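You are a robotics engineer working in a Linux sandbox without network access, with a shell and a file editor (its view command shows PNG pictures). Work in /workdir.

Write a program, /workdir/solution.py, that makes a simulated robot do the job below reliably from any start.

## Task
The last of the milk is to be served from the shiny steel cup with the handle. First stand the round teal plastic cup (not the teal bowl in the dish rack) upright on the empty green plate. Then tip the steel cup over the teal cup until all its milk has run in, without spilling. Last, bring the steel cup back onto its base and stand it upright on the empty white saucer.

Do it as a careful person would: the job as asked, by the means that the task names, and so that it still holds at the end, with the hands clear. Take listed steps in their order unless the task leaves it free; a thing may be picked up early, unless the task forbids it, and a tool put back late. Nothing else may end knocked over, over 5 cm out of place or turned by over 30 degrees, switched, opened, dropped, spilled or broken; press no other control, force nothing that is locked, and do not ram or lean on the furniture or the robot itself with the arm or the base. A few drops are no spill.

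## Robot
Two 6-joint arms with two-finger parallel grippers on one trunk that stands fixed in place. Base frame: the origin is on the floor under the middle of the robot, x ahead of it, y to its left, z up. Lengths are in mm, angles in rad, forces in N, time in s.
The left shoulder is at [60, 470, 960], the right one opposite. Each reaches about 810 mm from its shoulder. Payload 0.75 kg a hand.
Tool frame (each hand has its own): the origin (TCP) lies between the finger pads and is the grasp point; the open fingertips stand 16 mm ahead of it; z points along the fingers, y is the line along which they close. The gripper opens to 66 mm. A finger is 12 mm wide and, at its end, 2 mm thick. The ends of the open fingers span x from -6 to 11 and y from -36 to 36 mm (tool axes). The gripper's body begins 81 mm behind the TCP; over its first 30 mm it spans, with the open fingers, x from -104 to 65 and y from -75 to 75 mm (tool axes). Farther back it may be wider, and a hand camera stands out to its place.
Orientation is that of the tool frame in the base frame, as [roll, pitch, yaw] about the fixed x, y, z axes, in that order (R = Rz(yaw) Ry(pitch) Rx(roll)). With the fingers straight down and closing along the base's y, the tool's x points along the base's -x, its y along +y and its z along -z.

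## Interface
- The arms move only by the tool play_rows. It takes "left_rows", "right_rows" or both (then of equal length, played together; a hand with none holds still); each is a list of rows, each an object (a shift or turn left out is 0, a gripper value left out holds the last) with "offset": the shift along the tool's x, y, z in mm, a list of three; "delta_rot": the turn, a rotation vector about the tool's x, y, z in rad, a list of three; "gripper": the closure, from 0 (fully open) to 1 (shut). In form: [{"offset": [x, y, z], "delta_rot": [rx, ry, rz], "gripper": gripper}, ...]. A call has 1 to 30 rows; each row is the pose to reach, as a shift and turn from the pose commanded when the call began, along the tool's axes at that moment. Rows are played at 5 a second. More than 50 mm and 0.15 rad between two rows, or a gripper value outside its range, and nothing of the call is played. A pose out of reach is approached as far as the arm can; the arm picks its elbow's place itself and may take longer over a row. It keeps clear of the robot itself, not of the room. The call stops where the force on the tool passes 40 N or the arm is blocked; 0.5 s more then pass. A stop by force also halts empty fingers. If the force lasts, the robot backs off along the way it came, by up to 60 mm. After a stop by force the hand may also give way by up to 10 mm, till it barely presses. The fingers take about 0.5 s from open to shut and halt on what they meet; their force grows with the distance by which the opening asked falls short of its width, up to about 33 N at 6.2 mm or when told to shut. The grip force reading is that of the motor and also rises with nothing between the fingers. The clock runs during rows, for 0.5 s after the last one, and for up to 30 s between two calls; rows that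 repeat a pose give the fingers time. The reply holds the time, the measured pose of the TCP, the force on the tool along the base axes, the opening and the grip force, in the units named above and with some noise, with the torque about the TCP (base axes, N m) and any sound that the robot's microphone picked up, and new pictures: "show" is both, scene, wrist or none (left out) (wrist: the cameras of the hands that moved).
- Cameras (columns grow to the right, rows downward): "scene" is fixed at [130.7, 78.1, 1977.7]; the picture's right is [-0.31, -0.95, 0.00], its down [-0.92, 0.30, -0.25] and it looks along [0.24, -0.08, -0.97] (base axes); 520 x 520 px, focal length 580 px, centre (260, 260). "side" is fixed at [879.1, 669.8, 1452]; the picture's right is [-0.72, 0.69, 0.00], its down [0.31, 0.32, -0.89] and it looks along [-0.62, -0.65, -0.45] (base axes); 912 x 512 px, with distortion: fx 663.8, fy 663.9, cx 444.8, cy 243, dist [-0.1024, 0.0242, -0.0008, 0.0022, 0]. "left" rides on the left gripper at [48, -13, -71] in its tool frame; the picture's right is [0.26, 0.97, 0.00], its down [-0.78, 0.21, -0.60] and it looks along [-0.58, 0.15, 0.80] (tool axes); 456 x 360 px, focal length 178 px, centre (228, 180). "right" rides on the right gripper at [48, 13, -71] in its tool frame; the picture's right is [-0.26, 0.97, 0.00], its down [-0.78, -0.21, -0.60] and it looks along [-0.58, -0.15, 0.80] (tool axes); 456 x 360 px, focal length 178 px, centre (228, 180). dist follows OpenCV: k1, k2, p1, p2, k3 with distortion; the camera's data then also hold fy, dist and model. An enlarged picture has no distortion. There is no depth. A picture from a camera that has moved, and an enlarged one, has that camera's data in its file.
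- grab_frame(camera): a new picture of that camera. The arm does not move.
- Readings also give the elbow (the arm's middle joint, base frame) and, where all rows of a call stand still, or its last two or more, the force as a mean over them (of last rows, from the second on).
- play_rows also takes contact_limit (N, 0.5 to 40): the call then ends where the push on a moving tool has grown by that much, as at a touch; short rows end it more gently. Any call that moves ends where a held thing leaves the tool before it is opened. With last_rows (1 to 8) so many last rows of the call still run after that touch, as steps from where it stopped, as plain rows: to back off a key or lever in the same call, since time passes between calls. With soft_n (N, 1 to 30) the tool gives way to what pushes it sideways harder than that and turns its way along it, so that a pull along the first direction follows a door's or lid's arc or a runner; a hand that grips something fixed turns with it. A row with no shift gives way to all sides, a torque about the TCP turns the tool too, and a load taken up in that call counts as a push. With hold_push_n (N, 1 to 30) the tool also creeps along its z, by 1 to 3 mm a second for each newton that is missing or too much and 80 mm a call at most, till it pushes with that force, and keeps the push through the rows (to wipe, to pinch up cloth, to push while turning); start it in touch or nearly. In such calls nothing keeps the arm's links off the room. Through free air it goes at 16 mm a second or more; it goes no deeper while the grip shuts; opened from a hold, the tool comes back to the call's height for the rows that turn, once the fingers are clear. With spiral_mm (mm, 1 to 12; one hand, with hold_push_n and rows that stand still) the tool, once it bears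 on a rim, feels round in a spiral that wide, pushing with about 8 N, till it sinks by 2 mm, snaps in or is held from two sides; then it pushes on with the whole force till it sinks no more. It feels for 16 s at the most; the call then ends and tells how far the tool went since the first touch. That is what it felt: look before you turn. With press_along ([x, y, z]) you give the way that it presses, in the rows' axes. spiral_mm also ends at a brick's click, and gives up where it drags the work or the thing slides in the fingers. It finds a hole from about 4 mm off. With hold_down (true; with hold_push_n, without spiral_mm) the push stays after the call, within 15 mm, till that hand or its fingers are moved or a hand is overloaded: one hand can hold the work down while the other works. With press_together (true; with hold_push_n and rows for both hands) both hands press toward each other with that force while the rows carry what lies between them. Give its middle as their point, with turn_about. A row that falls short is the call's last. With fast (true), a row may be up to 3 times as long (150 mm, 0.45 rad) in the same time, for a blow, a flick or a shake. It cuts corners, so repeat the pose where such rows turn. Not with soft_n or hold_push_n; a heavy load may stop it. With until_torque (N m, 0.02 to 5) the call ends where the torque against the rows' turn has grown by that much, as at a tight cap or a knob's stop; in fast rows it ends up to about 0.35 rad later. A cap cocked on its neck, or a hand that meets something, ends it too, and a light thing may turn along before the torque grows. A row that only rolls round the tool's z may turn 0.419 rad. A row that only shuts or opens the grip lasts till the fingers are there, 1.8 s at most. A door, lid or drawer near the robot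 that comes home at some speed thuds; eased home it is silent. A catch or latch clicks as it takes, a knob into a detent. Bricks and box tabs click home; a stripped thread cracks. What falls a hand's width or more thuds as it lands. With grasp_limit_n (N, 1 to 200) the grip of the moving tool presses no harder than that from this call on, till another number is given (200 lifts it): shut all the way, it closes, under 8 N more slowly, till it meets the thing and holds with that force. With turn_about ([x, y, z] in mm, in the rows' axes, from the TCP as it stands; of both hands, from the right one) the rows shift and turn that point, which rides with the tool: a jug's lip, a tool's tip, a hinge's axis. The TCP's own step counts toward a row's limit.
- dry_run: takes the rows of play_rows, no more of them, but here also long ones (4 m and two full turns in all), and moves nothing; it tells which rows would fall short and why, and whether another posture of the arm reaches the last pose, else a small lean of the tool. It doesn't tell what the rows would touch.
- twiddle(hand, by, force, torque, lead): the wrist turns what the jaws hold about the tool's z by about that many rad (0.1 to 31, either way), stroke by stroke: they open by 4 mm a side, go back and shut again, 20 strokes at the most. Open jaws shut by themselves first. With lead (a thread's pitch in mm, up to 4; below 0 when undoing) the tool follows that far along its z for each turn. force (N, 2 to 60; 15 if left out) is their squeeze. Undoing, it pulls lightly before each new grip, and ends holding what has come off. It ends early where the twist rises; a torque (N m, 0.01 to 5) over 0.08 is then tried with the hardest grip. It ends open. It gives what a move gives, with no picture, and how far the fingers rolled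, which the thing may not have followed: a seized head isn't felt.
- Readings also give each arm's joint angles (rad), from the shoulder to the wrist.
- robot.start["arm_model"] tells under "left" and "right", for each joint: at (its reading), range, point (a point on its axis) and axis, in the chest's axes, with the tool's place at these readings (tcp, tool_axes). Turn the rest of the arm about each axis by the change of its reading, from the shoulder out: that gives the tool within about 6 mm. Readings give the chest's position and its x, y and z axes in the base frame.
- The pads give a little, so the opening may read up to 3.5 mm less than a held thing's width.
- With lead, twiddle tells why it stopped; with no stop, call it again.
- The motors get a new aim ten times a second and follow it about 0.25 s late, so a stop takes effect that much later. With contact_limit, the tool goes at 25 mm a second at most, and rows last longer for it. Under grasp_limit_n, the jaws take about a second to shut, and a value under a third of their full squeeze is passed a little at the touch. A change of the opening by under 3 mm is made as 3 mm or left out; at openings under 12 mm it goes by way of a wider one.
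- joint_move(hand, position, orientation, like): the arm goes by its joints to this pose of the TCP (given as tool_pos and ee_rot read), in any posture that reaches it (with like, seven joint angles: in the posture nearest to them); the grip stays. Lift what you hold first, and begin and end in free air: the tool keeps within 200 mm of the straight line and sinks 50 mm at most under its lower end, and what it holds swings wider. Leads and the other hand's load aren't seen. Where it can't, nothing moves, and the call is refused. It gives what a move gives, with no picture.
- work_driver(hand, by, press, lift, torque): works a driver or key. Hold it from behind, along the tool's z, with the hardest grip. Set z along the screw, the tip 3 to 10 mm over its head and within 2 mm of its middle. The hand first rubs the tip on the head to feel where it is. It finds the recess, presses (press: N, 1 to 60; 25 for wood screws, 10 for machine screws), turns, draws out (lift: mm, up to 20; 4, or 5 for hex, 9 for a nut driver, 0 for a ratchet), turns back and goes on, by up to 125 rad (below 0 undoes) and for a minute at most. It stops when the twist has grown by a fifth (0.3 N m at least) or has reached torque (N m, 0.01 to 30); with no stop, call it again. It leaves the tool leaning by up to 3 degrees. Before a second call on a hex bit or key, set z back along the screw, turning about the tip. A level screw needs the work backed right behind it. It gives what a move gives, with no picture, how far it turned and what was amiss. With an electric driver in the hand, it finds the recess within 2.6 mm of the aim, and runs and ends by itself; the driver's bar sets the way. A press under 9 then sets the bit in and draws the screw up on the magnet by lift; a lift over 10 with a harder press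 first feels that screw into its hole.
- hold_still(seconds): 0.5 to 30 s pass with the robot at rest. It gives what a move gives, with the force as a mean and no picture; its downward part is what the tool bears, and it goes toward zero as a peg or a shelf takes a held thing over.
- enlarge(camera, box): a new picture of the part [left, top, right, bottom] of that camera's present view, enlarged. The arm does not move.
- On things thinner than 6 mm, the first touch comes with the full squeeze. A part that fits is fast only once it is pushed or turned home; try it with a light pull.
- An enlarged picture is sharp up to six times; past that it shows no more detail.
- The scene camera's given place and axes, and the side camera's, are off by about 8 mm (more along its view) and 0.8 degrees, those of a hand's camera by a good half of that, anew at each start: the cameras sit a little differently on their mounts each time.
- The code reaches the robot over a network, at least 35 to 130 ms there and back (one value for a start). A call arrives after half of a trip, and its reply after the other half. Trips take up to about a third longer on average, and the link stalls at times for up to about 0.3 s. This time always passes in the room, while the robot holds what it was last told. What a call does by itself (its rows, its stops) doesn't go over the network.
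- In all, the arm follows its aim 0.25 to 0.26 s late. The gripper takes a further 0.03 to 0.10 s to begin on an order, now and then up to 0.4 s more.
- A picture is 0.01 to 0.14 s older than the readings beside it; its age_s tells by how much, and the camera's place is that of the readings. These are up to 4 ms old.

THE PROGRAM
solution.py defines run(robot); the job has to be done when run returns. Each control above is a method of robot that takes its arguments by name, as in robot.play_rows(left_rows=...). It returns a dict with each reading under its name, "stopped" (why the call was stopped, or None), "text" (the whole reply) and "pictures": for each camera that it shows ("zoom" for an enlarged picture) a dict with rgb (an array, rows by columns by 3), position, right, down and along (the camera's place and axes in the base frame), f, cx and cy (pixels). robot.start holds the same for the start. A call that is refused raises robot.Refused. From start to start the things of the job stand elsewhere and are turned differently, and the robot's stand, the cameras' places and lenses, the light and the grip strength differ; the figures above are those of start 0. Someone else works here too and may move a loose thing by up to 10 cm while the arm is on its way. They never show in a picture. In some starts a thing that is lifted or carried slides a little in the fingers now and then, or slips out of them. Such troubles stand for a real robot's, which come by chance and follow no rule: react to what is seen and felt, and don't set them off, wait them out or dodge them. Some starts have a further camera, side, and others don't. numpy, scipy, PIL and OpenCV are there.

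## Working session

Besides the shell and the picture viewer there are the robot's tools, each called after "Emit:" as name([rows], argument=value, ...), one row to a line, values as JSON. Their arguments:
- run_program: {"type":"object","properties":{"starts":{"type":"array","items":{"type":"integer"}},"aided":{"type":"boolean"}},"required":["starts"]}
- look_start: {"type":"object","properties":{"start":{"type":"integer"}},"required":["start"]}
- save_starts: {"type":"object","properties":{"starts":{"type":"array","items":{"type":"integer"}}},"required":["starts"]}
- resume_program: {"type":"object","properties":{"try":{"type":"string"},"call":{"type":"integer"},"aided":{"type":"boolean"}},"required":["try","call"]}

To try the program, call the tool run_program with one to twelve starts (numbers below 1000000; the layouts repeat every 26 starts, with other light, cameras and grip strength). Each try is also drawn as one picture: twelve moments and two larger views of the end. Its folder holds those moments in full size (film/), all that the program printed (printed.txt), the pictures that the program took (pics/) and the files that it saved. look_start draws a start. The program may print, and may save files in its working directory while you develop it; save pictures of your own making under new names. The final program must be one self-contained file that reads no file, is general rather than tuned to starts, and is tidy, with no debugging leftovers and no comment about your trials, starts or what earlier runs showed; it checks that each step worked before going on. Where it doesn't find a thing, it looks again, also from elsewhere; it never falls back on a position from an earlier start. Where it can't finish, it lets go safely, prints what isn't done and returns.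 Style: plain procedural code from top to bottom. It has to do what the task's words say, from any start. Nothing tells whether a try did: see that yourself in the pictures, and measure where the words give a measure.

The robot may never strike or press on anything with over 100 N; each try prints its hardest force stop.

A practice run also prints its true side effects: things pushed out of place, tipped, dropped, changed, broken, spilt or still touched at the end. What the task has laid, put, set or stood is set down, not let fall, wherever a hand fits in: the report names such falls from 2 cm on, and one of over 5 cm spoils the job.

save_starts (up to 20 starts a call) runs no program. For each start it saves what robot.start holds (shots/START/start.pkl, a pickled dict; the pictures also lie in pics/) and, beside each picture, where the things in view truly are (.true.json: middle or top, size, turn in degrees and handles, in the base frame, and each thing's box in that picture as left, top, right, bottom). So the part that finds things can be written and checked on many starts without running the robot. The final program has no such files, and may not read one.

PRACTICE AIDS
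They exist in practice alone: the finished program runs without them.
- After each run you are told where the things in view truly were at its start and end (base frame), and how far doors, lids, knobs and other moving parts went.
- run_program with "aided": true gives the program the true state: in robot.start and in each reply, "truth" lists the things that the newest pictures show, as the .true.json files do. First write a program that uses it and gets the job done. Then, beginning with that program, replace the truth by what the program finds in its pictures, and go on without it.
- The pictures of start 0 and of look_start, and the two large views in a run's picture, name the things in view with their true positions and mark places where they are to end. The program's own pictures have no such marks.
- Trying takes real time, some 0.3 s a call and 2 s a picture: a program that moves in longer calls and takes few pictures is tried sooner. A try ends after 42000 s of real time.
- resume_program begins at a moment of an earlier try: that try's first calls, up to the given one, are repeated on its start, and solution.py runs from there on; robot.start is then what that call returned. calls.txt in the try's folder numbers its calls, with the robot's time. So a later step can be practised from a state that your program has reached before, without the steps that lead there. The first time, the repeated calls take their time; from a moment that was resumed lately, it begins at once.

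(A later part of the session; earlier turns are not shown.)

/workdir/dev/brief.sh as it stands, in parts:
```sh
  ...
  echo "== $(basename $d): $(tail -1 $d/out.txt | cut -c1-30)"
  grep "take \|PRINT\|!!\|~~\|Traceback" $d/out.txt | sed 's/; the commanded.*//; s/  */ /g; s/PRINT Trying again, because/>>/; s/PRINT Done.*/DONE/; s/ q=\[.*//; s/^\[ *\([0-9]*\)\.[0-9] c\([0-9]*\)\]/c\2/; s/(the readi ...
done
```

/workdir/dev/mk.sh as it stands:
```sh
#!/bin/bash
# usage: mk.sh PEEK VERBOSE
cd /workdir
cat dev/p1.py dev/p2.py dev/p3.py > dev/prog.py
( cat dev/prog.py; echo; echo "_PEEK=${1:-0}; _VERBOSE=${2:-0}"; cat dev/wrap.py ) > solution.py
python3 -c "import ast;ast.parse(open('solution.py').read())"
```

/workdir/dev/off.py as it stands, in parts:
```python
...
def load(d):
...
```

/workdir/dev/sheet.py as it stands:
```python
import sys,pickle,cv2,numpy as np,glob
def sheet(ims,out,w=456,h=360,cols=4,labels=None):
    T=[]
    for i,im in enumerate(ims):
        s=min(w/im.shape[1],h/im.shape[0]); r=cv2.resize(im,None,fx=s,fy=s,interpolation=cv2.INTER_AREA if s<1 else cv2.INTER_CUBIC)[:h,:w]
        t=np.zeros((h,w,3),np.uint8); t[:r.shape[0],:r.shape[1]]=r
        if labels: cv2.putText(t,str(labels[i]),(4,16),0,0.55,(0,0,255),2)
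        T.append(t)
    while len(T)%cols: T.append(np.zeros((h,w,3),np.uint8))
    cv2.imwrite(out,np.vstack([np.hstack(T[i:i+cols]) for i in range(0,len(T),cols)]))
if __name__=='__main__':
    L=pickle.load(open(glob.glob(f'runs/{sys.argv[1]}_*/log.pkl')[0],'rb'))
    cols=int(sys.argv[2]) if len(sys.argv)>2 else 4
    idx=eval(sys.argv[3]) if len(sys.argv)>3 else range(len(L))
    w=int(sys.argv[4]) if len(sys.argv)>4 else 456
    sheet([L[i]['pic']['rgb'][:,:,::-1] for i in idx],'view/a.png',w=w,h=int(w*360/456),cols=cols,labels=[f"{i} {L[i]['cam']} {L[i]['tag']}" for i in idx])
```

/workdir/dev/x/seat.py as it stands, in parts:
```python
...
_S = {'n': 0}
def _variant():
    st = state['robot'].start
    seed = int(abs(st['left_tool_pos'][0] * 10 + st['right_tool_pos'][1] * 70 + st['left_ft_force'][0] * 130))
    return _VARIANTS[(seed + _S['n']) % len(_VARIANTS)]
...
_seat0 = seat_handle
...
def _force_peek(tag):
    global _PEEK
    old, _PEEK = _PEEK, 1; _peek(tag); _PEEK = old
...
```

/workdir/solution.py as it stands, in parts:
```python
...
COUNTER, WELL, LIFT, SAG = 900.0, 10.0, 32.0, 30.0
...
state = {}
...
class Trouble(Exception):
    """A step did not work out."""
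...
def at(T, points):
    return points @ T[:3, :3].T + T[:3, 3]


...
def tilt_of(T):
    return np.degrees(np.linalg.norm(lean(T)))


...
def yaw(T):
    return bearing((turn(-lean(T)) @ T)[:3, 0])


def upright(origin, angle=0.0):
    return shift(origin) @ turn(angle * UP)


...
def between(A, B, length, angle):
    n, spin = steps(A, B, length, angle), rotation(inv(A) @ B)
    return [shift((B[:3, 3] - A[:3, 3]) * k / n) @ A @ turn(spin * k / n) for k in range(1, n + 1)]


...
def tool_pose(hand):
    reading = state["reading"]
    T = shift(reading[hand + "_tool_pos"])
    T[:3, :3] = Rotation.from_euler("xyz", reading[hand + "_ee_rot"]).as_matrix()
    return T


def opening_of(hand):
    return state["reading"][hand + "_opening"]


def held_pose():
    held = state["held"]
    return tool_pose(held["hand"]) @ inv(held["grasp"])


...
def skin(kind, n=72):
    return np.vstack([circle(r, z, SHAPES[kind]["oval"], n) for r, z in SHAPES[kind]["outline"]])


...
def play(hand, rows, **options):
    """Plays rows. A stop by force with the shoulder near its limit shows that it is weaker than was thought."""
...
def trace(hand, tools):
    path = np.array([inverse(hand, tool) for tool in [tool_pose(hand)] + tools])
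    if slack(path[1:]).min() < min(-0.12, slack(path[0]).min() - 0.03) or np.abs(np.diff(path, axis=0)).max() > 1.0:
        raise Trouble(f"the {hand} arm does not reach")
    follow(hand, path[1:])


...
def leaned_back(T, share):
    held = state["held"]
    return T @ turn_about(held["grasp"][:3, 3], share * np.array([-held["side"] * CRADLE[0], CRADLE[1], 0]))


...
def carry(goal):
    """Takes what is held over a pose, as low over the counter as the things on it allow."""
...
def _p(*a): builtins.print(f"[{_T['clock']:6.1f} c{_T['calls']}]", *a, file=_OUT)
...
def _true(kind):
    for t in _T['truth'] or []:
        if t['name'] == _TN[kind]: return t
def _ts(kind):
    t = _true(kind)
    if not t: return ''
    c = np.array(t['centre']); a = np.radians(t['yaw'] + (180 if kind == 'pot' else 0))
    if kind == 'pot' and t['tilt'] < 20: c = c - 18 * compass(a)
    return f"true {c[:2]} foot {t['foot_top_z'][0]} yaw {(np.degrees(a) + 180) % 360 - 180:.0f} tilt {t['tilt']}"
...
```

Emit:
run_program(starts=[170,171,173,174,179,196,197,199], aided=true)

```text
start 170: the program ran to its end; ended at 125 s after 99 calls; force stops 0; side effects: milk pot tipped; spilled 59 ml or g; something was spilt; picture: runs/081_start170/film.png
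truly, at the start (base frame, mm): plastic cup middle [536.0, -124.0, 925.0], turned 157.0 degrees; bread plate middle [351.0, -10.0, 911.0], turned -84.0 degrees; milk pot middle [546.0, 83.0, 942.0], turned -113.0 degrees; saucer middle [341.0, 324.0, 911.0], turned 177.0 degrees; wiping cloth middle [564.0, 450.0, 901.0], its own corners [[516.0, 551.0, 901.0], [514.0, 353.0, 901.0], [519.0, 350.0, 903.0], [517.0, 549.0, 904.0]], 53% lying open; milk jug middle [657.0, 440.0, 960.0], turned 0.0 degrees; strawberry middle [625.0, 614.0, 917.0], turned -91.0 degrees; fruit dish middle [640.0, 610.0, 921.0], turned -90.0 degrees
truly, at the end (base frame, mm): plastic cup middle [536.0, -124.0, 925.0], turned 157.0 degrees; bread plate middle [351.0, -10.0, 911.0], turned -84.0 degrees; milk pot middle [619.0, 137.0, 932.0], turned 174.0 degrees; saucer middle [341.0, 324.0, 911.0], turned 177.0 degrees; wiping cloth middle [564.0, 450.0, 901.0], its own corners [[516.0, 551.0, 901.0], [514.0, 353.0, 901.0], [519.0, 350.0, 903.0], [517.0, 549.0, 904.0]], 53% lying open; milk jug middle [657.0, 440.0, 960.0], turned 0.0 degrees; strawberry middle [625.0, 614.0, 917.0], turned -91.0 degrees; fruit dish middle [640.0, 610.0, 921.0], turned -90.0 degrees

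start 171: the program ran to its end; ended at 828 s after 675 calls; force stops 0; side effects: milk pot tipped; spilled 54 ml or g; something was spilt; picture: runs/081_start171/film.png
truly, at the start (base frame, mm): plastic cup middle [615.0, -86.0, 925.0], turned 89.0 degrees; bread plate middle [343.0, -60.0, 911.0], turned -5.0 degrees; milk pot middle [533.0, 119.0, 942.0], turned -3.0 degrees; saucer middle [323.0, 237.0, 911.0], turned -94.0 degrees
truly, at the end (base frame, mm): plastic cup middle [615.0, -86.0, 925.0], turned 89.0 degrees; bread plate middle [343.0, -60.0, 911.0], turned -5.0 degrees; milk pot middle [504.0, 91.0, 955.0], turned 99.0 degrees; saucer middle [323.0, 237.0, 911.0], turned -94.0 degrees; wiping cloth middle [564.0, 350.0, 901.0], its own corners [[516.0, 451.0, 901.0], [514.0, 253.0, 901.0], [519.0, 250.0, 903.0], [517.0, 449.0, 904.0]], 53% lying open; fruit dish middle [640.0, 510.0, 921.0], turned -90.0 degrees; milk jug middle [657.0, 340.0, 960.0], turned 0.0 degrees
truly, parts that move: cutlery unit top drawer slides from 0 (shut) to 576 (open) mm: 0 at the start, 0 to 0 on the way, 0 at the end; blender dial turns from 0 (shut) to 120 (open) degrees: 0 at the start, 0 to 0 on the way, 0 at the end

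start 173: the program ran to its end; ended at 214 s after 165 calls; force stops 0; side effects: milk pot tipped; spilled 20 ml or g; milk pot is still touched; something was spilt; picture: runs/081_start173/film.png
truly, at the start (base frame, mm): plastic cup middle [614.0, -181.0, 925.0], turned -131.0 degrees; bread plate middle [346.0, -210.0, 911.0], turned 61.0 degrees; milk pot middle [592.0, -13.0, 942.0], turned -6.0 degrees; saucer middle [320.0, 173.0, 911.0], turned -90.0 degrees; pestle middle [620.0, 580.0, 970.0], turned -90.0 degrees; strawberry middle [625.0, 414.0, 917.0], turned -91.0 degrees; fruit dish middle [640.0, 410.0, 921.0], turned -90.0 degrees; wiping cloth middle [564.0, 250.0, 901.0], its own corners [[516.0, 351.0, 901.0], [514.0, 153.0, 901.0], [519.0, 150.0, 903.0], [517.0, 349.0, 904.0]], 53% lying open
truly, at the end (base frame, mm): plastic cup middle [614.0, -181.0, 925.0], turned -131.0 degrees; bread plate middle [346.0, -210.0, 911.0], turned 61.0 degrees; milk pot middle [529.0, -28.0, 987.0], turned 15.0 degrees; saucer middle [320.0, 173.0, 911.0], turned -90.0 degrees; wiping cloth middle [564.0, 250.0, 901.0], its own corners [[516.0, 351.0, 901.0], [514.0, 153.0, 901.0], [519.0, 150.0, 903.0], [517.0, 349.0, 904.0]], 53% lying open; milk jug middle [657.0, 240.0, 960.0], turned 0.0 degrees; pestle middle [620.0, 580.0, 970.0], turned -90.0 degrees; strawberry middle [625.0, 414.0, 917.0], turned -91.0 degrees; fruit dish middle [640.0, 410.0, 921.0], turned -90.0 degrees; strawberry middle [657.0, 410.0, 920.0], turned -90.0 degrees
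truly, parts that move: cutlery unit top drawer slides from 0 (shut) to 576 (open) mm: 0 at the start, 0 to 0 on the way, 0 at the end

start 174: the program ran to its end; ended at 405 s after 342 calls; force stops 1, the hardest at 40 N; side effects: milk pot tipped; spilled 43 ml or g; spilled 9 ml, which were soaked up; something was spilt; picture: runs/081_start174/film.png
truly, at the start (base frame, mm): plastic cup middle [597.0, -234.0, 925.0], turned -13.0 degrees; bread plate middle [371.0, -68.0, 911.0], turned -12.0 degrees; milk pot middle [607.0, 130.0, 942.0], turned 41.0 degrees; saucer middle [368.0, 294.0, 911.0], turned 12.0 degrees; wiping cloth middle [564.0, 350.0, 901.0], its own corners [[516.0, 451.0, 901.0], [514.0, 253.0, 901.0], [519.0, 250.0, 903.0], [517.0, 449.0, 904.0]], 53% lying open; strawberry middle [625.0, 514.0, 917.0], turned -91.0 degrees; fruit dish middle [640.0, 510.0, 921.0], turned -90.0 degrees; strawberry middle [657.0, 510.0, 920.0], turned -90.0 degrees; pestle middle [620.0, 680.0, 970.0], turned -90.0 degrees; milk jug middle [657.0, 340.0, 960.0], turned 0.0 degrees
truly, at the end (base frame, mm): plastic cup middle [597.0, -234.0, 925.0], turned -13.0 degrees; bread plate middle [371.0, -68.0, 911.0], turned -12.0 degrees; milk pot middle [521.0, 102.0, 946.0], turned -138.0 degrees; saucer middle [368.0, 294.0, 911.0], turned 12.0 degrees; wiping cloth middle [564.0, 350.0, 901.0], its own corners [[516.0, 451.0, 901.0], [514.0, 253.0, 901.0], [519.0, 250.0, 903.0], [517.0, 449.0, 903.0]], 53% lying open; strawberry middle [625.0, 514.0, 917.0], turned -91.0 degrees; fruit dish middle [640.0, 510.0, 921.0], turned -90.0 degrees; strawberry middle [657.0, 510.0, 920.0], turned -90.0 degrees; pestle middle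 [620.0, 680.0, 970.0], turned -90.0 degrees; milk jug middle [657.0, 340.0, 960.0], turned 0.0 degrees

start 179: the program ran to its end; ended at 199 s after 145 calls; force stops 0; side effects: milk pot tipped; milk pot is still touched; something was spilt; picture: runs/081_start179/film.png
truly, at the start (base frame, mm): plastic cup middle [607.0, -231.0, 925.0], turned -178.0 degrees; bread plate middle [398.0, -133.0, 911.0], turned -3.0 degrees; milk pot middle [587.0, 43.0, 942.0], turned -1.0 degrees; saucer middle [356.0, 215.0, 911.0], turned 172.0 degrees
truly, at the end (base frame, mm): plastic cup middle [607.0, -231.0, 925.0], turned -178.0 degrees; bread plate middle [398.0, -133.0, 911.0], turned -3.0 degrees; milk pot middle [552.0, 44.0, 998.0], turned -3.0 degrees; saucer middle [356.0, 215.0, 911.0], turned 172.0 degrees; wiping cloth middle [614.0, 300.0, 901.0], its own corners [[566.0, 401.0, 901.0], [564.0, 203.0, 901.0], [569.0, 200.0, 903.0], [567.0, 399.0, 904.0]], 53% lying open; milk jug middle [707.0, 290.0, 960.0], turned 0.0 degrees

start 196: the program ran to its end; ended at 70 s after 45 calls; force stops 0; side effects: milk pot tipped; spilled 16 ml or g; milk pot is still touched; something was spilt; picture: runs/081_start196/film.png
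truly, at the start (base frame, mm): plastic cup middle [536.0, -124.0, 925.0], turned 157.0 degrees; bread plate middle [351.0, -10.0, 911.0], turned -84.0 degrees; milk pot middle [546.0, 83.0, 942.0], turned -113.0 degrees; saucer middle [341.0, 324.0, 911.0], turned 177.0 degrees; balm tin middle [445.0, 116.0, 1589.0], turned -90.0 degrees; balm tin middle [485.0, 67.0, 1589.0], turned -90.0 degrees
truly, at the end (base frame, mm): plastic cup middle [536.0, -124.0, 925.0], turned 157.0 degrees; bread plate middle [351.0, -10.0, 911.0], turned -84.0 degrees; milk pot middle [573.0, 97.0, 999.0], turned -74.0 degrees; saucer middle [341.0, 324.0, 911.0], turned 177.0 degrees; milk jug middle [657.0, 440.0, 960.0], turned 0.0 degrees; wiping cloth middle [564.0, 450.0, 901.0], its own corners [[516.0, 551.0, 901.0], [514.0, 353.0, 901.0], [519.0, 350.0, 903.0], [517.0, 549.0, 904.0]], 53% lying open

start 197: the program ran to its end; ended at 170 s after 134 calls; force stops 0; side effects: milk pot tipped; spilled 30 ml or g; something was spilt; picture: runs/081_start197/film.png
truly, at the start (base frame, mm): plastic cup middle [615.0, -86.0, 925.0], turned 89.0 degrees; bread plate middle [343.0, -60.0, 911.0], turned -5.0 degrees; milk pot middle [533.0, 119.0, 942.0], turned -3.0 degrees; saucer middle [323.0, 237.0, 911.0], turned -94.0 degrees
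truly, at the end (base frame, mm): plastic cup middle [615.0, -86.0, 925.0], turned 89.0 degrees; bread plate middle [343.0, -60.0, 911.0], turned -5.0 degrees; milk pot middle [464.0, 123.0, 932.0], turned 66.0 degrees; saucer middle [323.0, 237.0, 911.0], turned -94.0 degrees; wiping cloth middle [564.0, 350.0, 901.0], its own corners [[516.0, 451.0, 901.0], [514.0, 253.0, 901.0], [519.0, 250.0, 903.0], [517.0, 449.0, 904.0]], 53% lying open; fruit dish middle [640.0, 510.0, 921.0], turned -90.0 degrees; pestle middle [620.0, 680.0, 970.0], turned -90.0 degrees; milk jug middle [657.0, 340.0, 960.0], turned 0.0 degrees
truly, parts that move: cutlery unit top drawer slides from 0 (shut) to 576 (open) mm: 0 at the start, 0 to 0 on the way, 0 at the end; blender dial turns from 0 (shut) to 120 (open) degrees: 0 at the start, 0 to 0 on the way, 0 at the end

start 199: the program ran to its end; ended at 275 s after 228 calls; force stops 0; side effects: milk pot tipped; spilled 56 ml or g; spilled 3 ml, which were soaked up; something was spilt; picture: runs/081_start199/film.png
truly, at the start (base frame, mm): plastic cup middle [614.0, -181.0, 925.0], turned -131.0 degrees; bread plate middle [346.0, -210.0, 911.0], turned 61.0 degrees; milk pot middle [592.0, -13.0, 942.0], turned -6.0 degrees; saucer middle [320.0, 173.0, 911.0], turned -90.0 degrees; pestle middle [620.0, 580.0, 970.0], turned -90.0 degrees; strawberry middle [625.0, 414.0, 917.0], turned -91.0 degrees; fruit dish middle [640.0, 410.0, 921.0], turned -90.0 degrees; wiping cloth middle [564.0, 250.0, 901.0], its own corners [[516.0, 351.0, 901.0], [514.0, 153.0, 901.0], [519.0, 150.0, 903.0], [517.0, 349.0, 904.0]], 53% lying open
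truly, at the end (base frame, mm): plastic cup middle [614.0, -181.0, 925.0], turned -131.0 degrees; bread plate middle [346.0, -210.0, 911.0], turned 61.0 degrees; milk pot middle [485.0, -67.0, 932.0], turned 97.0 degrees; saucer middle [320.0, 173.0, 911.0], turned -90.0 degrees; pestle middle [620.0, 580.0, 970.0], turned -90.0 degrees; strawberry middle [625.0, 414.0, 917.0], turned -91.0 degrees; fruit dish middle [640.0, 410.0, 921.0], turned -90.0 degrees; wiping cloth middle [564.0, 250.0, 901.0], its own corners [[516.0, 351.0, 901.0], [514.0, 153.0, 901.0], [519.0, 150.0, 903.0], [517.0, 349.0, 904.0]], 53% lying open; strawberry middle [657.0, 410.0, 920.0], turned -90.0 degrees
truly, parts that move: blender dial turns from 0 (shut) to 120 (open) degrees: 0 at the start, 0 to 0 on the way, 0 at the end
```

```bash
cd /workdir && grep -H "TRIAL\|FELL\|PRINT\|Traceback" runs/081*/out.txt | grep -v "because next" | sed 's/runs.081_start//; s/.out.txt//; s/  */ /g; s/PRINT Trying again, because/>>/' | cut -c1-170 | awk '{k=$0; sub(/\[.*\] /,"",k); if(k!=p) print; p=k}'
```

```text
170:[ 67.0 c48] !! TRIAL (0, 0, (0.45, 0.75)) o 5.0->5.4 moved [-0.6 -0.5 -3.7] lean 51 | 59 tilt 50 -> 90 tilt 48 opening 5.1
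170:[ 124.7 c99] !! FELL
171:[ 63.7 c44] !! TRIAL (5, 0, (0.45, 0.5)) o 5.5->5.5 moved [-5.6 -0. -0.6] lean 38 | -170 tilt 39 -> 172 tilt 13 opening 23.1
171:[ 152.9 c113] !! TRIAL (5, 0, (0.45, 0.75)) o 5.6->5.5 moved [-5.7 0.2 1.2] lean 49 | 162 tilt 45 -> 146 tilt 18 opening 24.8
171:[ 196.9 c150] >> the steel cup still hangs on the finger
171:[ 827.5 c675] !! FELL
173:[ 72.9 c50] !! TRIAL (6, -4, (0.45, 0.5)) o 5.4->6.2 moved [-6.5 -0.9 -5.1] lean 39 | 165 tilt 34 -> 155 tilt 27 opening 6.5
173:[ 109.8 c85] >> the steel cup still hangs on the finger
173:[ 213.8 c165] !! TRIAL (5, 0, (0.45, 0.5)) o 4.9->5.4 moved [-4.7 -0. -3.2] lean 39 | 172 tilt 33 -> -165 tilt 62 opening 4.9
174:[ 68.5 c50] !! TRIAL (5, 0, (0.45, 0.75)) o 5.3->5.0 moved [-6.5 0.5 -1.3] lean 51 | -129 tilt 49 -> -156 tilt 7 opening 18.5
174:[ 105.2 c80] >> the steel cup still hangs on the finger
174:[ 405.1 c342] !! FELL
179:[ 67.3 c46] !! TRIAL (6, -4, (0.45, 0.5)) o 4.9->5.9 moved [-5.4 0.7 -7.4] lean 38 | 179 tilt 30 -> 164 tilt 15 opening 18.9
179:[ 95.3 c67] >> the left arm was stopped: stopped in row 14 (left hand): the held thing left the tool; the commanded pose is now the measured one
179:[ 199.3 c145] !! TRIAL (5, 0, (0.45, 0.5)) o 4.9->5.6 moved [-5.9 0.4 -4.3] lean 39 | -169 tilt 31 -> 177 tilt 60 opening 5.6
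196:[ 69.3 c45] !! TRIAL (5, 0, (0.45, 0.5)) o 4.8->5.4 moved [-5.7 -0.5 -5.2] lean 39 | 66 tilt 33 -> 106 tilt 61 opening 6.0
197:[ 64.3 c48] !! TRIAL (0, 0, (0.45, 0.75)) o 5.4->5.1 moved [ 1.8 0.9 -0. ] lean 49 | -168 tilt 47 -> 171 tilt 13 opening 23.5
197:[ 106.2 c87] >> the steel cup still hangs on the finger
197:[ 170.2 c134] !! FELL
199:[ 65.7 c45] !! TRIAL (5, 0, (0.45, 0.5)) o 5.2->6.0 moved [-3.9 0.3 -1.3] lean 34 | 177 tilt 29 -> 178 tilt 20 opening 6.2
199:[ 100.4 c80] >> the steel cup still hangs on the finger
199:[ 220.0 c179] !! TRIAL (0, 0, (0.45, 0.75)) o 5.5->5.8 moved [-0.3 -1.2 -0.6] lean 51 | -147 tilt 44 -> -174 tilt 50 opening 6.0
199:[ 274.8 c228] !! FELL
```

```bash
cd /workdir && dev/mk.sh 0 0 && cat dev/x/seat.py >> solution.py && cat > dev/x/hang.py <<'E'
def seat_handle(hand):
    _seat0(hand); _S['seat'] = f"o {opening_of(hand)} side {_S['grip']['side']} hand {hand}"
_cl = cradle_limit
def cradle_limit(T):
    s = _cl(T)
    while s > 0 and at(leaned_back(T, s), skin('pot', 12))[:, 2].min() < COUNTER + state['held']['level'] + 4: s -= 0.02
    return max(s, 0)
def pour():
    global CRADLE
    h = state['held']; hand = h['hand']; v = _variant()
    CRADLE = v[2]
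    T = held_pose(); goal = upright(np.r_[T[:2, 3], COUNTER + h['level'] + 85], yaw(T)); carry(goal)
    trace(hand, between(tool_pose(hand), leaned_back(goal, cradle_limit(goal)) @ h['grasp'], 5, 0.04))
    _force_peek('before'); a = _ts('pot').split('yaw')[-1]; lean0 = tilt_of(held_pose())
    play(hand, [{'gripper': 1 - 22 / 66}] * 4 + [{'gripper': 1.0}] * 4)
    _force_peek('induced'); _S['n'] += 1; b = _ts('pot').split('yaw')[-1]; o = opening_of(hand)
    if o < 0.8: _p(f"   !! TRIAL {v} {_S['seat']} lean {lean0:.0f} | {a} -> DROPPED"); raise SystemExit
    trace(hand, between(tool_pose(hand), goal @ h['grasp'], 5, 0.05))
    _force_peek('upright')
    _p(f"   !! TRIAL {v} {_S['seat']} lean {lean0:.0f} | {a} -> {b} opening {o} -> upright {_ts('pot').split('yaw')[-1]} opening {opening_of(hand)}")
    if _true('pot') and _true('pot')['tilt'] > 50 or _S['n'] >= _TRIALS: raise SystemExit
    CRADLE = (0.001, 0.001); h['sag'] = SAG
    raise Trouble('next')
_lg0 = let_go
def let_go():
    try: _lg0()
    except Trouble: _p('   !! HANGS'); raise SystemExit
E
cat dev/x/hang.py >> solution.py && cat >> solution.py <<'E'
_VARIANTS = [(0, 0, (0.0, -1.0)), (0, 0, (0.2, -1.0)), (0, 0, (0.1, -0.8))]; _TRIALS = 3
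E
python3 -c "import ast;ast.parse(open('solution.py').read())"
```

```text
(no output)
```

Emit:
run_program(starts=[170,171,173,174,179,196], aided=true)

```text
start 170: the program ran to its end; ended at 243 s after 180 calls; force stops 0; side effects: milk pot is still touched; picture: runs/082_start170/film.png
truly, at the start (base frame, mm): plastic cup middle [536.0, -124.0, 925.0], turned 157.0 degrees; bread plate middle [351.0, -10.0, 911.0], turned -84.0 degrees; milk pot middle [546.0, 83.0, 942.0], turned -113.0 degrees; saucer middle [341.0, 324.0, 911.0], turned 177.0 degrees; wiping cloth middle [564.0, 450.0, 901.0], its own corners [[516.0, 551.0, 901.0], [514.0, 353.0, 901.0], [519.0, 350.0, 903.0], [517.0, 549.0, 904.0]], 53% lying open; milk jug middle [657.0, 440.0, 960.0], turned 0.0 degrees; strawberry middle [625.0, 614.0, 917.0], turned -91.0 degrees; fruit dish middle [640.0, 610.0, 921.0], turned -90.0 degrees
truly, at the end (base frame, mm): plastic cup middle [536.0, -124.0, 925.0], turned 157.0 degrees; bread plate middle [351.0, -10.0, 911.0], turned -84.0 degrees; milk pot middle [483.0, 80.0, 1030.0], turned -104.0 degrees; saucer middle [341.0, 324.0, 911.0], turned 177.0 degrees; wiping cloth middle [564.0, 450.0, 901.0], its own corners [[516.0, 551.0, 901.0], [514.0, 353.0, 901.0], [519.0, 350.0, 903.0], [517.0, 549.0, 904.0]], 53% lying open; milk jug middle [657.0, 440.0, 960.0], turned 0.0 degrees

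start 171: the program ran to its end; ended at 190 s after 141 calls; force stops 0; side effects: milk pot is still touched; picture: runs/082_start171/film.png
truly, at the start (base frame, mm): plastic cup middle [615.0, -86.0, 925.0], turned 89.0 degrees; bread plate middle [343.0, -60.0, 911.0], turned -5.0 degrees; milk pot middle [533.0, 119.0, 942.0], turned -3.0 degrees; saucer middle [323.0, 237.0, 911.0], turned -94.0 degrees
truly, at the end (base frame, mm): plastic cup middle [615.0, -86.0, 925.0], turned 89.0 degrees; bread plate middle [343.0, -60.0, 911.0], turned -5.0 degrees; milk pot middle [531.0, 138.0, 950.0], turned -12.0 degrees; saucer middle [323.0, 237.0, 911.0], turned -94.0 degrees; wiping cloth middle [564.0, 350.0, 901.0], its own corners [[516.0, 451.0, 901.0], [514.0, 253.0, 901.0], [519.0, 250.0, 903.0], [517.0, 449.0, 904.0]], 53% lying open; milk jug middle [657.0, 340.0, 960.0], turned 0.0 degrees; fruit dish middle [640.0, 510.0, 921.0], turned -90.0 degrees
truly, parts that move: cutlery unit top drawer slides from 0 (shut) to 576 (open) mm: 0 at the start, 0 to 0 on the way, 0 at the end; blender dial turns from 0 (shut) to 120 (open) degrees: 0 at the start, 0 to 0 on the way, 0 at the end

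start 173: the program ran to its end; ended at 258 s after 185 calls; force stops 0; side effects: milk pot is still touched; picture: runs/082_start173/film.png
truly, at the start (base frame, mm): plastic cup middle [614.0, -181.0, 925.0], turned -131.0 degrees; bread plate middle [346.0, -210.0, 911.0], turned 61.0 degrees; milk pot middle [592.0, -13.0, 942.0], turned -6.0 degrees; saucer middle [320.0, 173.0, 911.0], turned -90.0 degrees; pestle middle [620.0, 580.0, 970.0], turned -90.0 degrees; strawberry middle [625.0, 414.0, 917.0], turned -91.0 degrees; fruit dish middle [640.0, 410.0, 921.0], turned -90.0 degrees; wiping cloth middle [564.0, 250.0, 901.0], its own corners [[516.0, 351.0, 901.0], [514.0, 153.0, 901.0], [519.0, 150.0, 903.0], [517.0, 349.0, 904.0]], 53% lying open
truly, at the end (base frame, mm): plastic cup middle [614.0, -181.0, 925.0], turned -131.0 degrees; bread plate middle [346.0, -210.0, 911.0], turned 61.0 degrees; milk pot middle [539.0, -34.0, 1024.0], turned -27.0 degrees; saucer middle [320.0, 173.0, 911.0], turned -90.0 degrees; wiping cloth middle [564.0, 250.0, 901.0], its own corners [[516.0, 351.0, 901.0], [514.0, 153.0, 901.0], [519.0, 150.0, 903.0], [517.0, 349.0, 904.0]], 53% lying open; milk jug middle [657.0, 240.0, 960.0], turned 0.0 degrees; pestle middle [620.0, 580.0, 970.0], turned -90.0 degrees; strawberry middle [625.0, 414.0, 917.0], turned -91.0 degrees; fruit dish middle [640.0, 410.0, 921.0], turned -90.0 degrees; strawberry middle [657.0, 410.0, 920.0], turned -90.0 degrees
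truly, parts that move: cutlery unit top drawer slides from 0 (shut) to 576 (open) mm: 0 at the start, 0 to 0 on the way, 0 at the end

start 174: the program ran to its end; ended at 311 s after 235 calls; force stops 0; side effects: milk pot is still touched; picture: runs/082_start174/film.png
truly, at the start (base frame, mm): plastic cup middle [597.0, -234.0, 925.0], turned -13.0 degrees; bread plate middle [371.0, -68.0, 911.0], turned -12.0 degrees; milk pot middle [607.0, 130.0, 942.0], turned 41.0 degrees; saucer middle [368.0, 294.0, 911.0], turned 12.0 degrees; wiping cloth middle [564.0, 350.0, 901.0], its own corners [[516.0, 451.0, 901.0], [514.0, 253.0, 901.0], [519.0, 250.0, 903.0], [517.0, 449.0, 904.0]], 53% lying open; strawberry middle [625.0, 514.0, 917.0], turned -91.0 degrees; fruit dish middle [640.0, 510.0, 921.0], turned -90.0 degrees; strawberry middle [657.0, 510.0, 920.0], turned -90.0 degrees; pestle middle [620.0, 680.0, 970.0], turned -90.0 degrees; milk jug middle [657.0, 340.0, 960.0], turned 0.0 degrees
truly, at the end (base frame, mm): plastic cup middle [597.0, -234.0, 925.0], turned -13.0 degrees; bread plate middle [371.0, -68.0, 911.0], turned -12.0 degrees; milk pot middle [627.0, 159.0, 1027.0], turned 14.0 degrees; saucer middle [368.0, 294.0, 911.0], turned 12.0 degrees; milk jug middle [656.0, 339.0, 960.0], turned 2.0 degrees; wiping cloth middle [564.0, 350.0, 901.0], its own corners [[516.0, 451.0, 901.0], [514.0, 253.0, 901.0], [519.0, 250.0, 903.0], [517.0, 449.0, 904.0]], 53% lying open; fruit dish middle [640.0, 510.0, 921.0], turned -90.0 degrees; strawberry middle [657.0, 510.0, 920.0], turned -90.0 degrees; strawberry middle [625.0, 514.0, 917.0], turned -91.0 degrees; blender dial middle [826.0, 480.0, 939.0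], turned to 0.0 degrees (shut 0.0, open 120.0)
truly, parts that move: blender dial turns from 0 (shut) to 120 (open) degrees: 0 at the start, 0 to 0 on the way, 0 at the end

start 179: the program ran to its end; ended at 265 s after 191 calls; force stops 0; side effects: milk pot is still touched; picture: runs/082_start179/film.png
truly, at the start (base frame, mm): plastic cup middle [607.0, -231.0, 925.0], turned -178.0 degrees; bread plate middle [398.0, -133.0, 911.0], turned -3.0 degrees; milk pot middle [587.0, 43.0, 942.0], turned -1.0 degrees; saucer middle [356.0, 215.0, 911.0], turned 172.0 degrees
truly, at the end (base frame, mm): plastic cup middle [607.0, -231.0, 925.0], turned -178.0 degrees; bread plate middle [398.0, -133.0, 911.0], turned -3.0 degrees; milk pot middle [563.0, 62.0, 1029.0], turned 14.0 degrees; saucer middle [356.0, 215.0, 911.0], turned 172.0 degrees; wiping cloth middle [614.0, 300.0, 901.0], its own corners [[566.0, 401.0, 901.0], [564.0, 203.0, 901.0], [569.0, 200.0, 903.0], [567.0, 399.0, 904.0]], 53% lying open; milk jug middle [707.0, 290.0, 960.0], turned 0.0 degrees
truly, parts that move: cutlery unit top drawer slides from 0 (shut) to 576 (open) mm: 0 at the start, 0 to 0 on the way, 0 at the end

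start 196: the program ran to its end; ended at 265 s after 187 calls; force stops 0; side effects: milk pot is still touched; picture: runs/082_start196/film.png
truly, at the start (base frame, mm): plastic cup middle [536.0, -124.0, 925.0], turned 157.0 degrees; bread plate middle [351.0, -10.0, 911.0], turned -84.0 degrees; milk pot middle [546.0, 83.0, 942.0], turned -113.0 degrees; saucer middle [341.0, 324.0, 911.0], turned 177.0 degrees; balm tin middle [445.0, 116.0, 1589.0], turned -90.0 degrees; balm tin middle [485.0, 67.0, 1589.0], turned -90.0 degrees
truly, at the end (base frame, mm): plastic cup middle [536.0, -124.0, 925.0], turned 157.0 degrees; bread plate middle [351.0, -10.0, 911.0], turned -84.0 degrees; milk pot middle [486.0, 101.0, 1027.0], turned -93.0 degrees; saucer middle [341.0, 324.0, 911.0], turned 177.0 degrees; wiping cloth middle [564.0, 450.0, 901.0], its own corners [[516.0, 551.0, 901.0], [514.0, 353.0, 901.0], [519.0, 350.0, 903.0], [517.0, 549.0, 904.0]], 53% lying open; milk jug middle [657.0, 440.0, 960.0], turned 0.0 degrees
```

```bash
cd /workdir && grep -H "TRIAL\|FELL\|HANGS\|PRINT\|Traceback" runs/082*/out.txt | grep -v "because next" | sed 's/runs.082_start//; s/.out.txt//; s/  */ /g; s/PRINT Trying again, because/>>/; s/(0, 0, //' | cut -c1-190; export OMP_NUM_THREADS=1 PYTHONPATH=$PYTHONPATH:dev && python3 - <<'E'
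import cv2, numpy as np
from off import *
from sheet import sheet
ims=[];lab=[]
for s in (170,171,173,174,179,196):
    L=load(f'082_start{s}')
    ks=[i for i,e in enumerate(L) if e['tag'] in('induced','before','upright')]
    for k in ks[:3]:
        ims.append(L[k]['pic']['rgb'][:,:,::-1]); lab.append(f"{s} #{k} {L[k]['tag']}")
sheet(ims,'view/a.png',w=400,h=230,cols=3,labels=lab)
E
```

```text
170:[ 71.4 c46] !! TRIAL (0.0, -1.0)) o 4.8 side 1 hand left lean 57 | 70 tilt 57 -> 68 tilt 56 opening 4.8 -> upright 68 tilt 3 opening 4.8
170:[ 157.8 c112] !! TRIAL (0.2, -1.0)) o 5.0 side 1 hand left lean 58 | 94 tilt 58 -> 84 tilt 56 opening 5.6 -> upright 82 tilt 7 opening 5.6
170:[ 243.3 c180] !! TRIAL (0.1, -0.8)) o 5.1 side 1 hand left lean 46 | 81 tilt 45 -> 78 tilt 44 opening 5.9 -> upright 76 tilt 5 opening 5.9
171:[ 71.1 c44] !! TRIAL (0.2, -1.0)) o 5.3 side -1 hand left lean 58 | 171 tilt 57 -> -180 tilt 55 opening 6.1 -> upright -174 tilt 9 opening 6.1
171:[ 157.1 c107] !! TRIAL (0.1, -0.8)) o 5.2 side -1 hand left lean 46 | 163 tilt 45 -> 164 tilt 44 opening 5.7 -> upright 168 tilt 8 opening 5.7
171:[ 190.1 c141] !! HANGS
173:[ 75.1 c48] !! TRIAL (0.1, -0.8)) o 5.1 side 1 hand right lean 40 | 173 tilt 40 -> 173 tilt 41 opening 6.5 -> upright 170 tilt 7 opening 6.5
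173:[ 165.8 c116] !! TRIAL (0.0, -1.0)) o 4.9 side 1 hand right lean 57 | 170 tilt 57 -> 170 tilt 57 opening 5.4 -> upright 171 tilt 2 opening 5.4
173:[ 258.0 c185] !! TRIAL (0.2, -1.0)) o 4.9 side 1 hand right lean 58 | 169 tilt 59 -> 156 tilt 57 opening 5.4 -> upright 153 tilt 7 opening 5.4
174:[ 77.6 c52] !! TRIAL (0.2, -1.0)) o 5.0 side -1 hand left lean 59 | -148 tilt 59 -> -138 tilt 58 opening 5.3 -> upright -133 tilt 8 opening 5.3
174:[ 177.6 c130] !! TRIAL (0.1, -0.8)) o 5.6 side -1 hand left lean 46 | -164 tilt 45 -> -163 tilt 45 opening 6.2 -> upright -160 tilt 5 opening 6.2
174:[ 247.2 c193] >> the left arm was stopped: stopped in row 3 (left hand): the arm was blocked (hand on something outside); the commanded pose is now the measured one
174:[ 310.6 c235] !! TRIAL (0.0, -1.0)) o 4.8 side -1 hand left lean 57 | -168 tilt 58 -> -165 tilt 57 opening 5.6 -> upright -166 tilt 2 opening 5.6
179:[ 73.5 c47] !! TRIAL (0.1, -0.8)) o 4.9 side -1 hand left lean 40 | -179 tilt 39 -> -180 tilt 39 opening 5.9 -> upright -180 tilt 6 opening 5.9
179:[ 177.1 c125] !! TRIAL (0.0, -1.0)) o 5.6 side -1 hand left lean 57 | -153 tilt 58 -> -150 tilt 57 opening 6.3 -> upright -152 tilt 3 opening 6.3
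179:[ 264.9 c191] !! TRIAL (0.2, -1.0)) o 4.9 side -1 hand left lean 58 | -177 tilt 59 -> -167 tilt 57 opening 5.2 -> upright -166 tilt 6 opening 5.2
196:[ 78.0 c47] !! TRIAL (0.2, -1.0)) o 5.1 side 1 hand left lean 58 | 75 tilt 58 -> 67 tilt 57 opening 5.7 -> upright 63 tilt 8 opening 5.7
196:[ 171.8 c116] !! TRIAL (0.1, -0.8)) o 5.1 side 1 hand left lean 46 | 88 tilt 46 -> 87 tilt 46 opening 5.7 -> upright 87 tilt 5 opening 5.7
196:[ 264.8 c187] !! TRIAL (0.0, -1.0)) o 5.7 side 1 hand left lean 57 | 87 tilt 57 -> 85 tilt 57 opening 6.3 -> upright 87 tilt 2 opening 6.3
```

View /workdir/view/a.png

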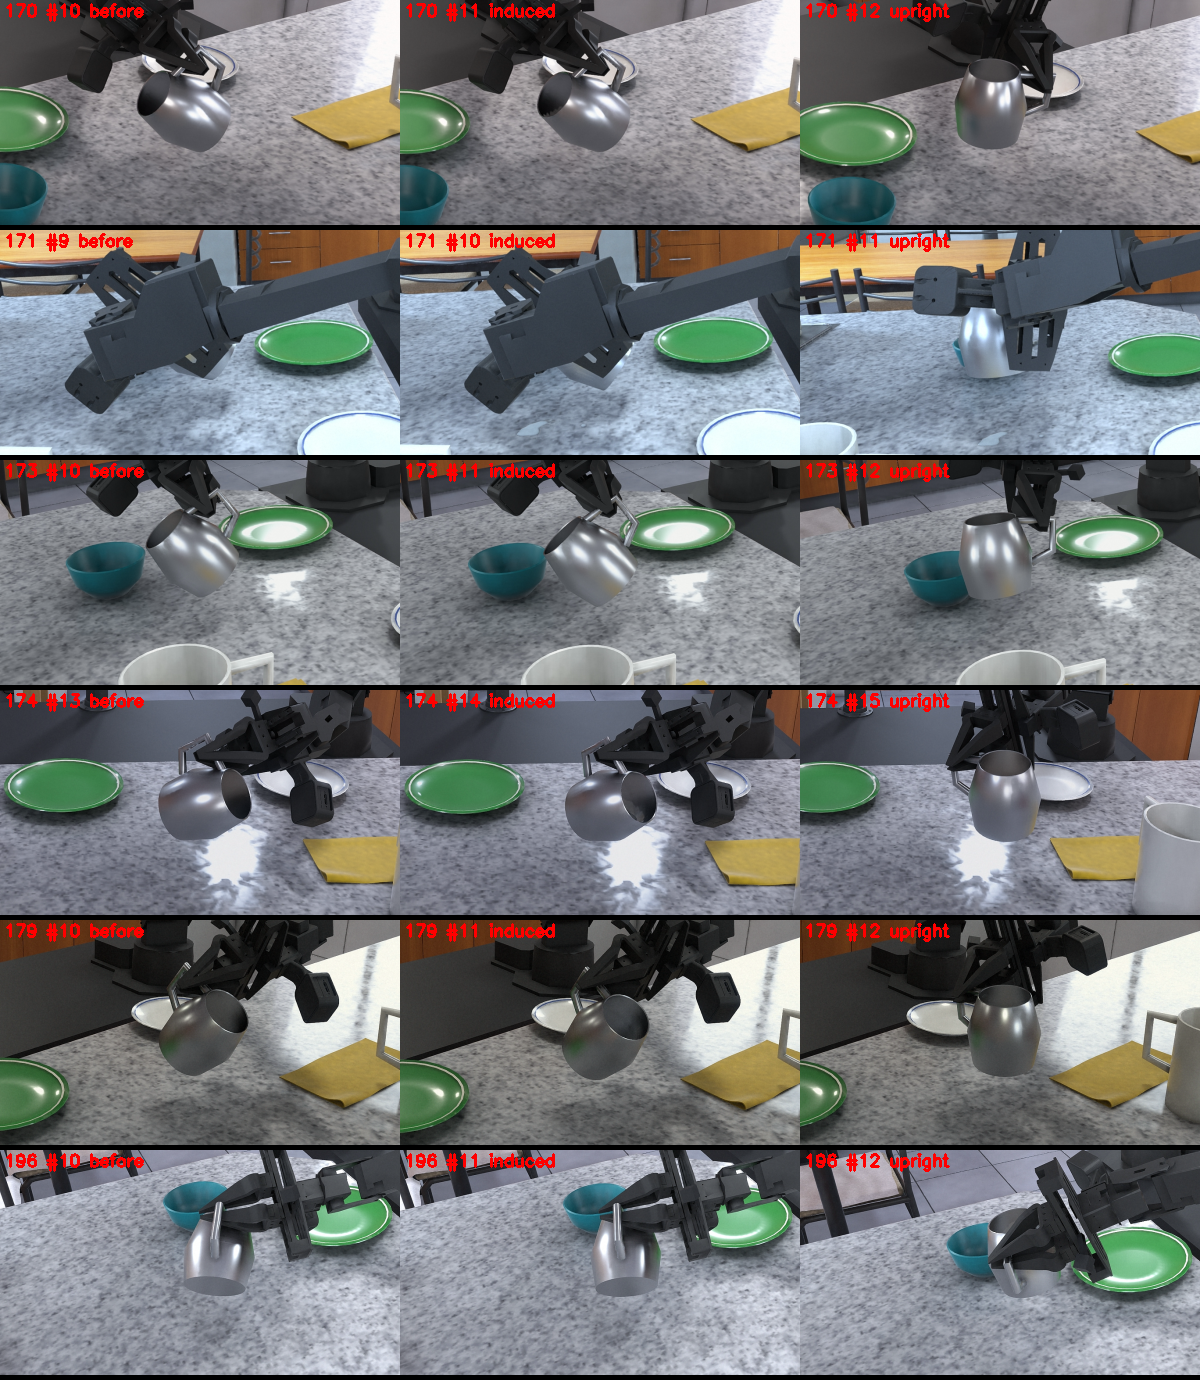

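```bash
cd /workdir && grep -v "#[0-9]* \(find\|search\|align\|still\)" runs/082_start171/out.txt | tail -12 | cut -c1-190; echo; grep -v "#[0-9]* \(find\|search\|align\|still\)" runs/082_start174/out.txt | sed -n '/177.6/,/250/p' | cut -c1-190 | head -40; for f in 1 2 3; do cp dev/p$f.py dev/old/p${f}_cradle.py; cp dev/p${f}_c11.py dev/p$f.py; done; sed -n '/^def lift(/,/^def straight/p' dev/p3.py
```

```text
[ 158.2 c108]    shut 5.7
[ 158.2 c108] carry [555.7 117.3 958.9] yaw -167 lean [0. 0.]
[ 158.2 c108] cradle 
[ 158.2 c108]   -> CR 80:0 62:0
[ 161.4 c109]   -> [557.4 115.9 961. ] yaw -168 lean [-0.9 -1.3] opening 5.7
[ 161.4 c109] arrive [555.7 117.3 958.9] yaw -167 lean [0. 0.]
[ 162.4 c110]   -> [554.5 117.7 958.1] yaw -167 lean [-0.   0.2] opening 5.7
[ 162.4 c110] put_down [555.7 117.3 896.9] yaw -167 lean [0. 0.]
[ 182.3 c134] let_go [559.1 115.5 898.7] yaw -167 lean [-0.7 -1.2]
[ 190.1 c141]    shut 7.3
[ 190.1 c141]    !! HANGS
[ 190.1 c141] end; pictures 20

[ 177.6 c130]   #32 peek upright true [633.9 158.2] foot 981.0 yaw -160 tilt 5 | held [629.3 150.2 982.6] yaw -164 lean [-0.5  1. ]
[ 177.6 c130]    !! TRIAL (0, 0, (0.1, -0.8)) o 5.6 side -1 hand left lean 46 |  -164 tilt 45 ->  -163 tilt 45 opening 6.2 -> upright  -160 tilt 5 opening 6.2
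[ 177.6 c130] PRINT Trying again, because next
[ 177.6 c130] clear_hands 
[ 178.7 c131]    shut 6.2
[ 178.7 c131] carry [634.3 155.4 961.1] yaw -174 lean [0. 0.]
[ 178.7 c131] cradle 
[ 178.7 c131]   -> CR 85:0 62:0
[ 181.7 c132]   -> [636.2 155.1 965.9] yaw -174 lean [-0.7 -1.4] opening 6.2
[ 181.7 c132] arrive [634.3 155.4 961.1] yaw -174 lean [0. 0.]
[ 182.8 c133]   -> [634.4 156.  962.1] yaw -174 lean [ 0.  -0.2] opening 6.2
[ 182.8 c133] put_down [634.3 155.4 899.1] yaw -174 lean [0. 0.]
[ 200.7 c156] let_go [636.7 152.2 900.8] yaw -174 lean [-0.8 -1. ]
[ 208.4 c163]    shut 0.0
[ 215.6 c175] overlook 
[ 227.9 c179] take left pot side=-1 q=[-14.9  40.9  70.6 -79.4  61.8  22.2]
[ 227.9 c179] overlook 
[ 232.2 c181]   #42 closer_look left pot 0.55 [649.2 165.5 891.2] yaw -167 lean [ 2.  -2.1] moved [ 6.5  0.1 -8.8] true [640.6 163.7] foot 900.0 yaw -168 tilt 0
[ 236.1 c183]   #43 closer_look left pot 0.67 [644.6 155.  898.3] yaw -167 lean [ 0.7 -0.9] moved [ -4.5 -10.5   7.1] true [640.6 163.7] foot 900.0 yaw -168 tilt 0
[ 237.9 c185]   #44 closer_look left pot 0.66 [645.1 154.2 897.7] yaw -168 lean [ 0.4 -0.5] moved [ 0.4 -0.8 -0.6] true [640.6 163.7] foot 900.0 yaw -168 tilt 0
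[ 245.6 c192]   #45 closer_look left pot 0.65 [647.8 158.7 898. ] yaw -168 lean [ 1.8 -2.6] moved [2.7 4.6 0.3] true [640.6 163.7] foot 900.0 yaw -168 tilt 0
[ 247.2 c193]    !! stopped in row 3 (left hand): the arm was blocked (hand on something outside); the commanded pose is now the measured one ['stopped in row 3 (left hand): the arm was bloc
[ 247.2 c193] PRINT Trying again, because the left arm was stopped: stopped in row 3 (left hand): the arm was blocked (hand on something outside); the commanded pose is now the measured one
[ 247.2 c193] clear_hands 
[ 254.5 c205] overlook 
[ 266.6 c209] take left pot side=-1 q=[-18.   33.6  84.  -90.9  44.   32.9]
[ 266.6 c209] overlook 
[ 270.9 c211]   #55 closer_look left pot 0.53 [650.5 165.3 889.6] yaw -168 lean [ 2.3 -0.7] moved [  4.9  -0.1 -10.4] true [640.6 163.7] foot 900.0 yaw -168 tilt 0
[ 276.4 c213]   #56 closer_look left pot 0.69 [646.3 155.1 898.2] yaw -170 lean [ 1.1 -0.6] moved [ -4.3 -10.2   8.6] true [640.6 163.7] foot 900.0 yaw -168 tilt 0
[ 278.1 c215]   #57 closer_look left pot 0.65 [643.3 158.9 899.5] yaw -169 lean [1.2 0. ] moved [-2.9  3.8  1.3] true [640.6 163.7] foot 900.0 yaw -168 tilt 0
[ 281.2 c218]   #58 closer_look left pot 0.68 [643.6 159.5 900.2] yaw -169 lean [ 1.  -0.5] moved [0.2 0.6 0.8] true [640.6 163.7] foot 900.0 yaw -168 tilt 0
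[ 285.9 c221]    shut 4.8
[ 285.9 c221]   -> opening 4.8 level -0.5 grasp off [0.3 0.5 1.8]
[ 285.9 c221] carry [643.  158.3 984.5] yaw -169 lean [0. 0.]
[ 285.9 c221] cradle 
[ 285.9 c221]   -> CR 5:0 11:1 17:2 23:4 29:5 35:7 41:9 48:12 54:15 60:15 66:15 73:15 79:15 85:15
[ 302.6 c229]   -> [561.8 143.6 970.6] yaw -169 lean [-10.4  56.5] opening 4.8
[ 303.4 c231]   #59 peek before true [585. 150.] foot 942.0 yaw -168 tilt 58 | held [560.9 142.9 973.7] yaw -169 lean [-10.6  56.4]
[ 306.0 c233]   #60 peek induced true [587. 149.] foot 938.0 yaw -165 tilt 57 | held [560.3 141.9 976.1] yaw -169 lean [-10.7  56.3]
[ 310.6 c235]   #61 peek upright true [644.5 163.4] foot 983.0 yaw -166 tilt 2 | held [641.1 157.9 983.6] yaw -169 lean [-0.4  0.7]
def lift(goal):
    """Raises what is held a little at a time, as the arm takes up its weight, and feels that the grip still holds."""
    held = state["held"]
    held["aloft"] = True
    for _ in range(steps(held_pose(), goal, 5 * RISE, 0.1) + 6):
        way = between(held_pose(), goal, RISE, 0.02)
        if len(way) < 4:
            return
        trace(held["hand"], [T @ held["grasp"] for T in way[:5]])
        check_hold()


def carry(goal):
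    """Takes what is held to a pose, as low over the counter as the things on it allow."""
    held, start = state["held"], held_pose()
    hand, grasp, level = held["hand"], held["grasp"], held["level"] + held["sag"]
    options = []
    for height in LIFT + np.array([0, 15, 35, 60, 90]):
        first, last = (raised(T, max(COUNTER + level + height - T[2, 3], 0)) for T in (start, goal))
        first = upright(first[:3, 3], yaw(first))
        pace = np.clip(RISE * apart(first, last) / max(last[2, 3] - first[2, 3], 1), RISE, 14)
        for early in (0.5, 0.8, 0.2):
            midway = upright((first[:3, 3] + last[:3, 3]) / 2, yaw(first)) @ turn(early * rotation(inv(first) @ last))
            way = [first] + between(first, midway, pace, 0.07) + between(midway, last, pace, 0.07)
            joints = np.array([inverse(hand, T @ grasp) for T in way])
            if slack(joints).min() > -0.08 and np.abs(np.diff(joints, axis=0)).max() < 0.6:
                tight = max(22 - min(headroom(T) for T in way[::2]), 0)
                strain = max(overload(hand, held, way[1:] or way), 0) / 3
                options.append((height / 100 + tight + strain + abs(early - 0.5), way))
    way = cheapest(options, 20)[1]
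    if way is None:
        raise Trouble(f"there is no clear way for the {NAMES[held['kind']]}")
    lift(way[0])
    way = way[1:] + between(way[-1], goal, 8, 0.05)
    for k in range(0, len(way), 16):
        trace(hand, [T @ grasp for T in way[k:k + 16]])
        check_hold()
    settle(hand, goal @ grasp, 4)


def straight(hand, goal):
```

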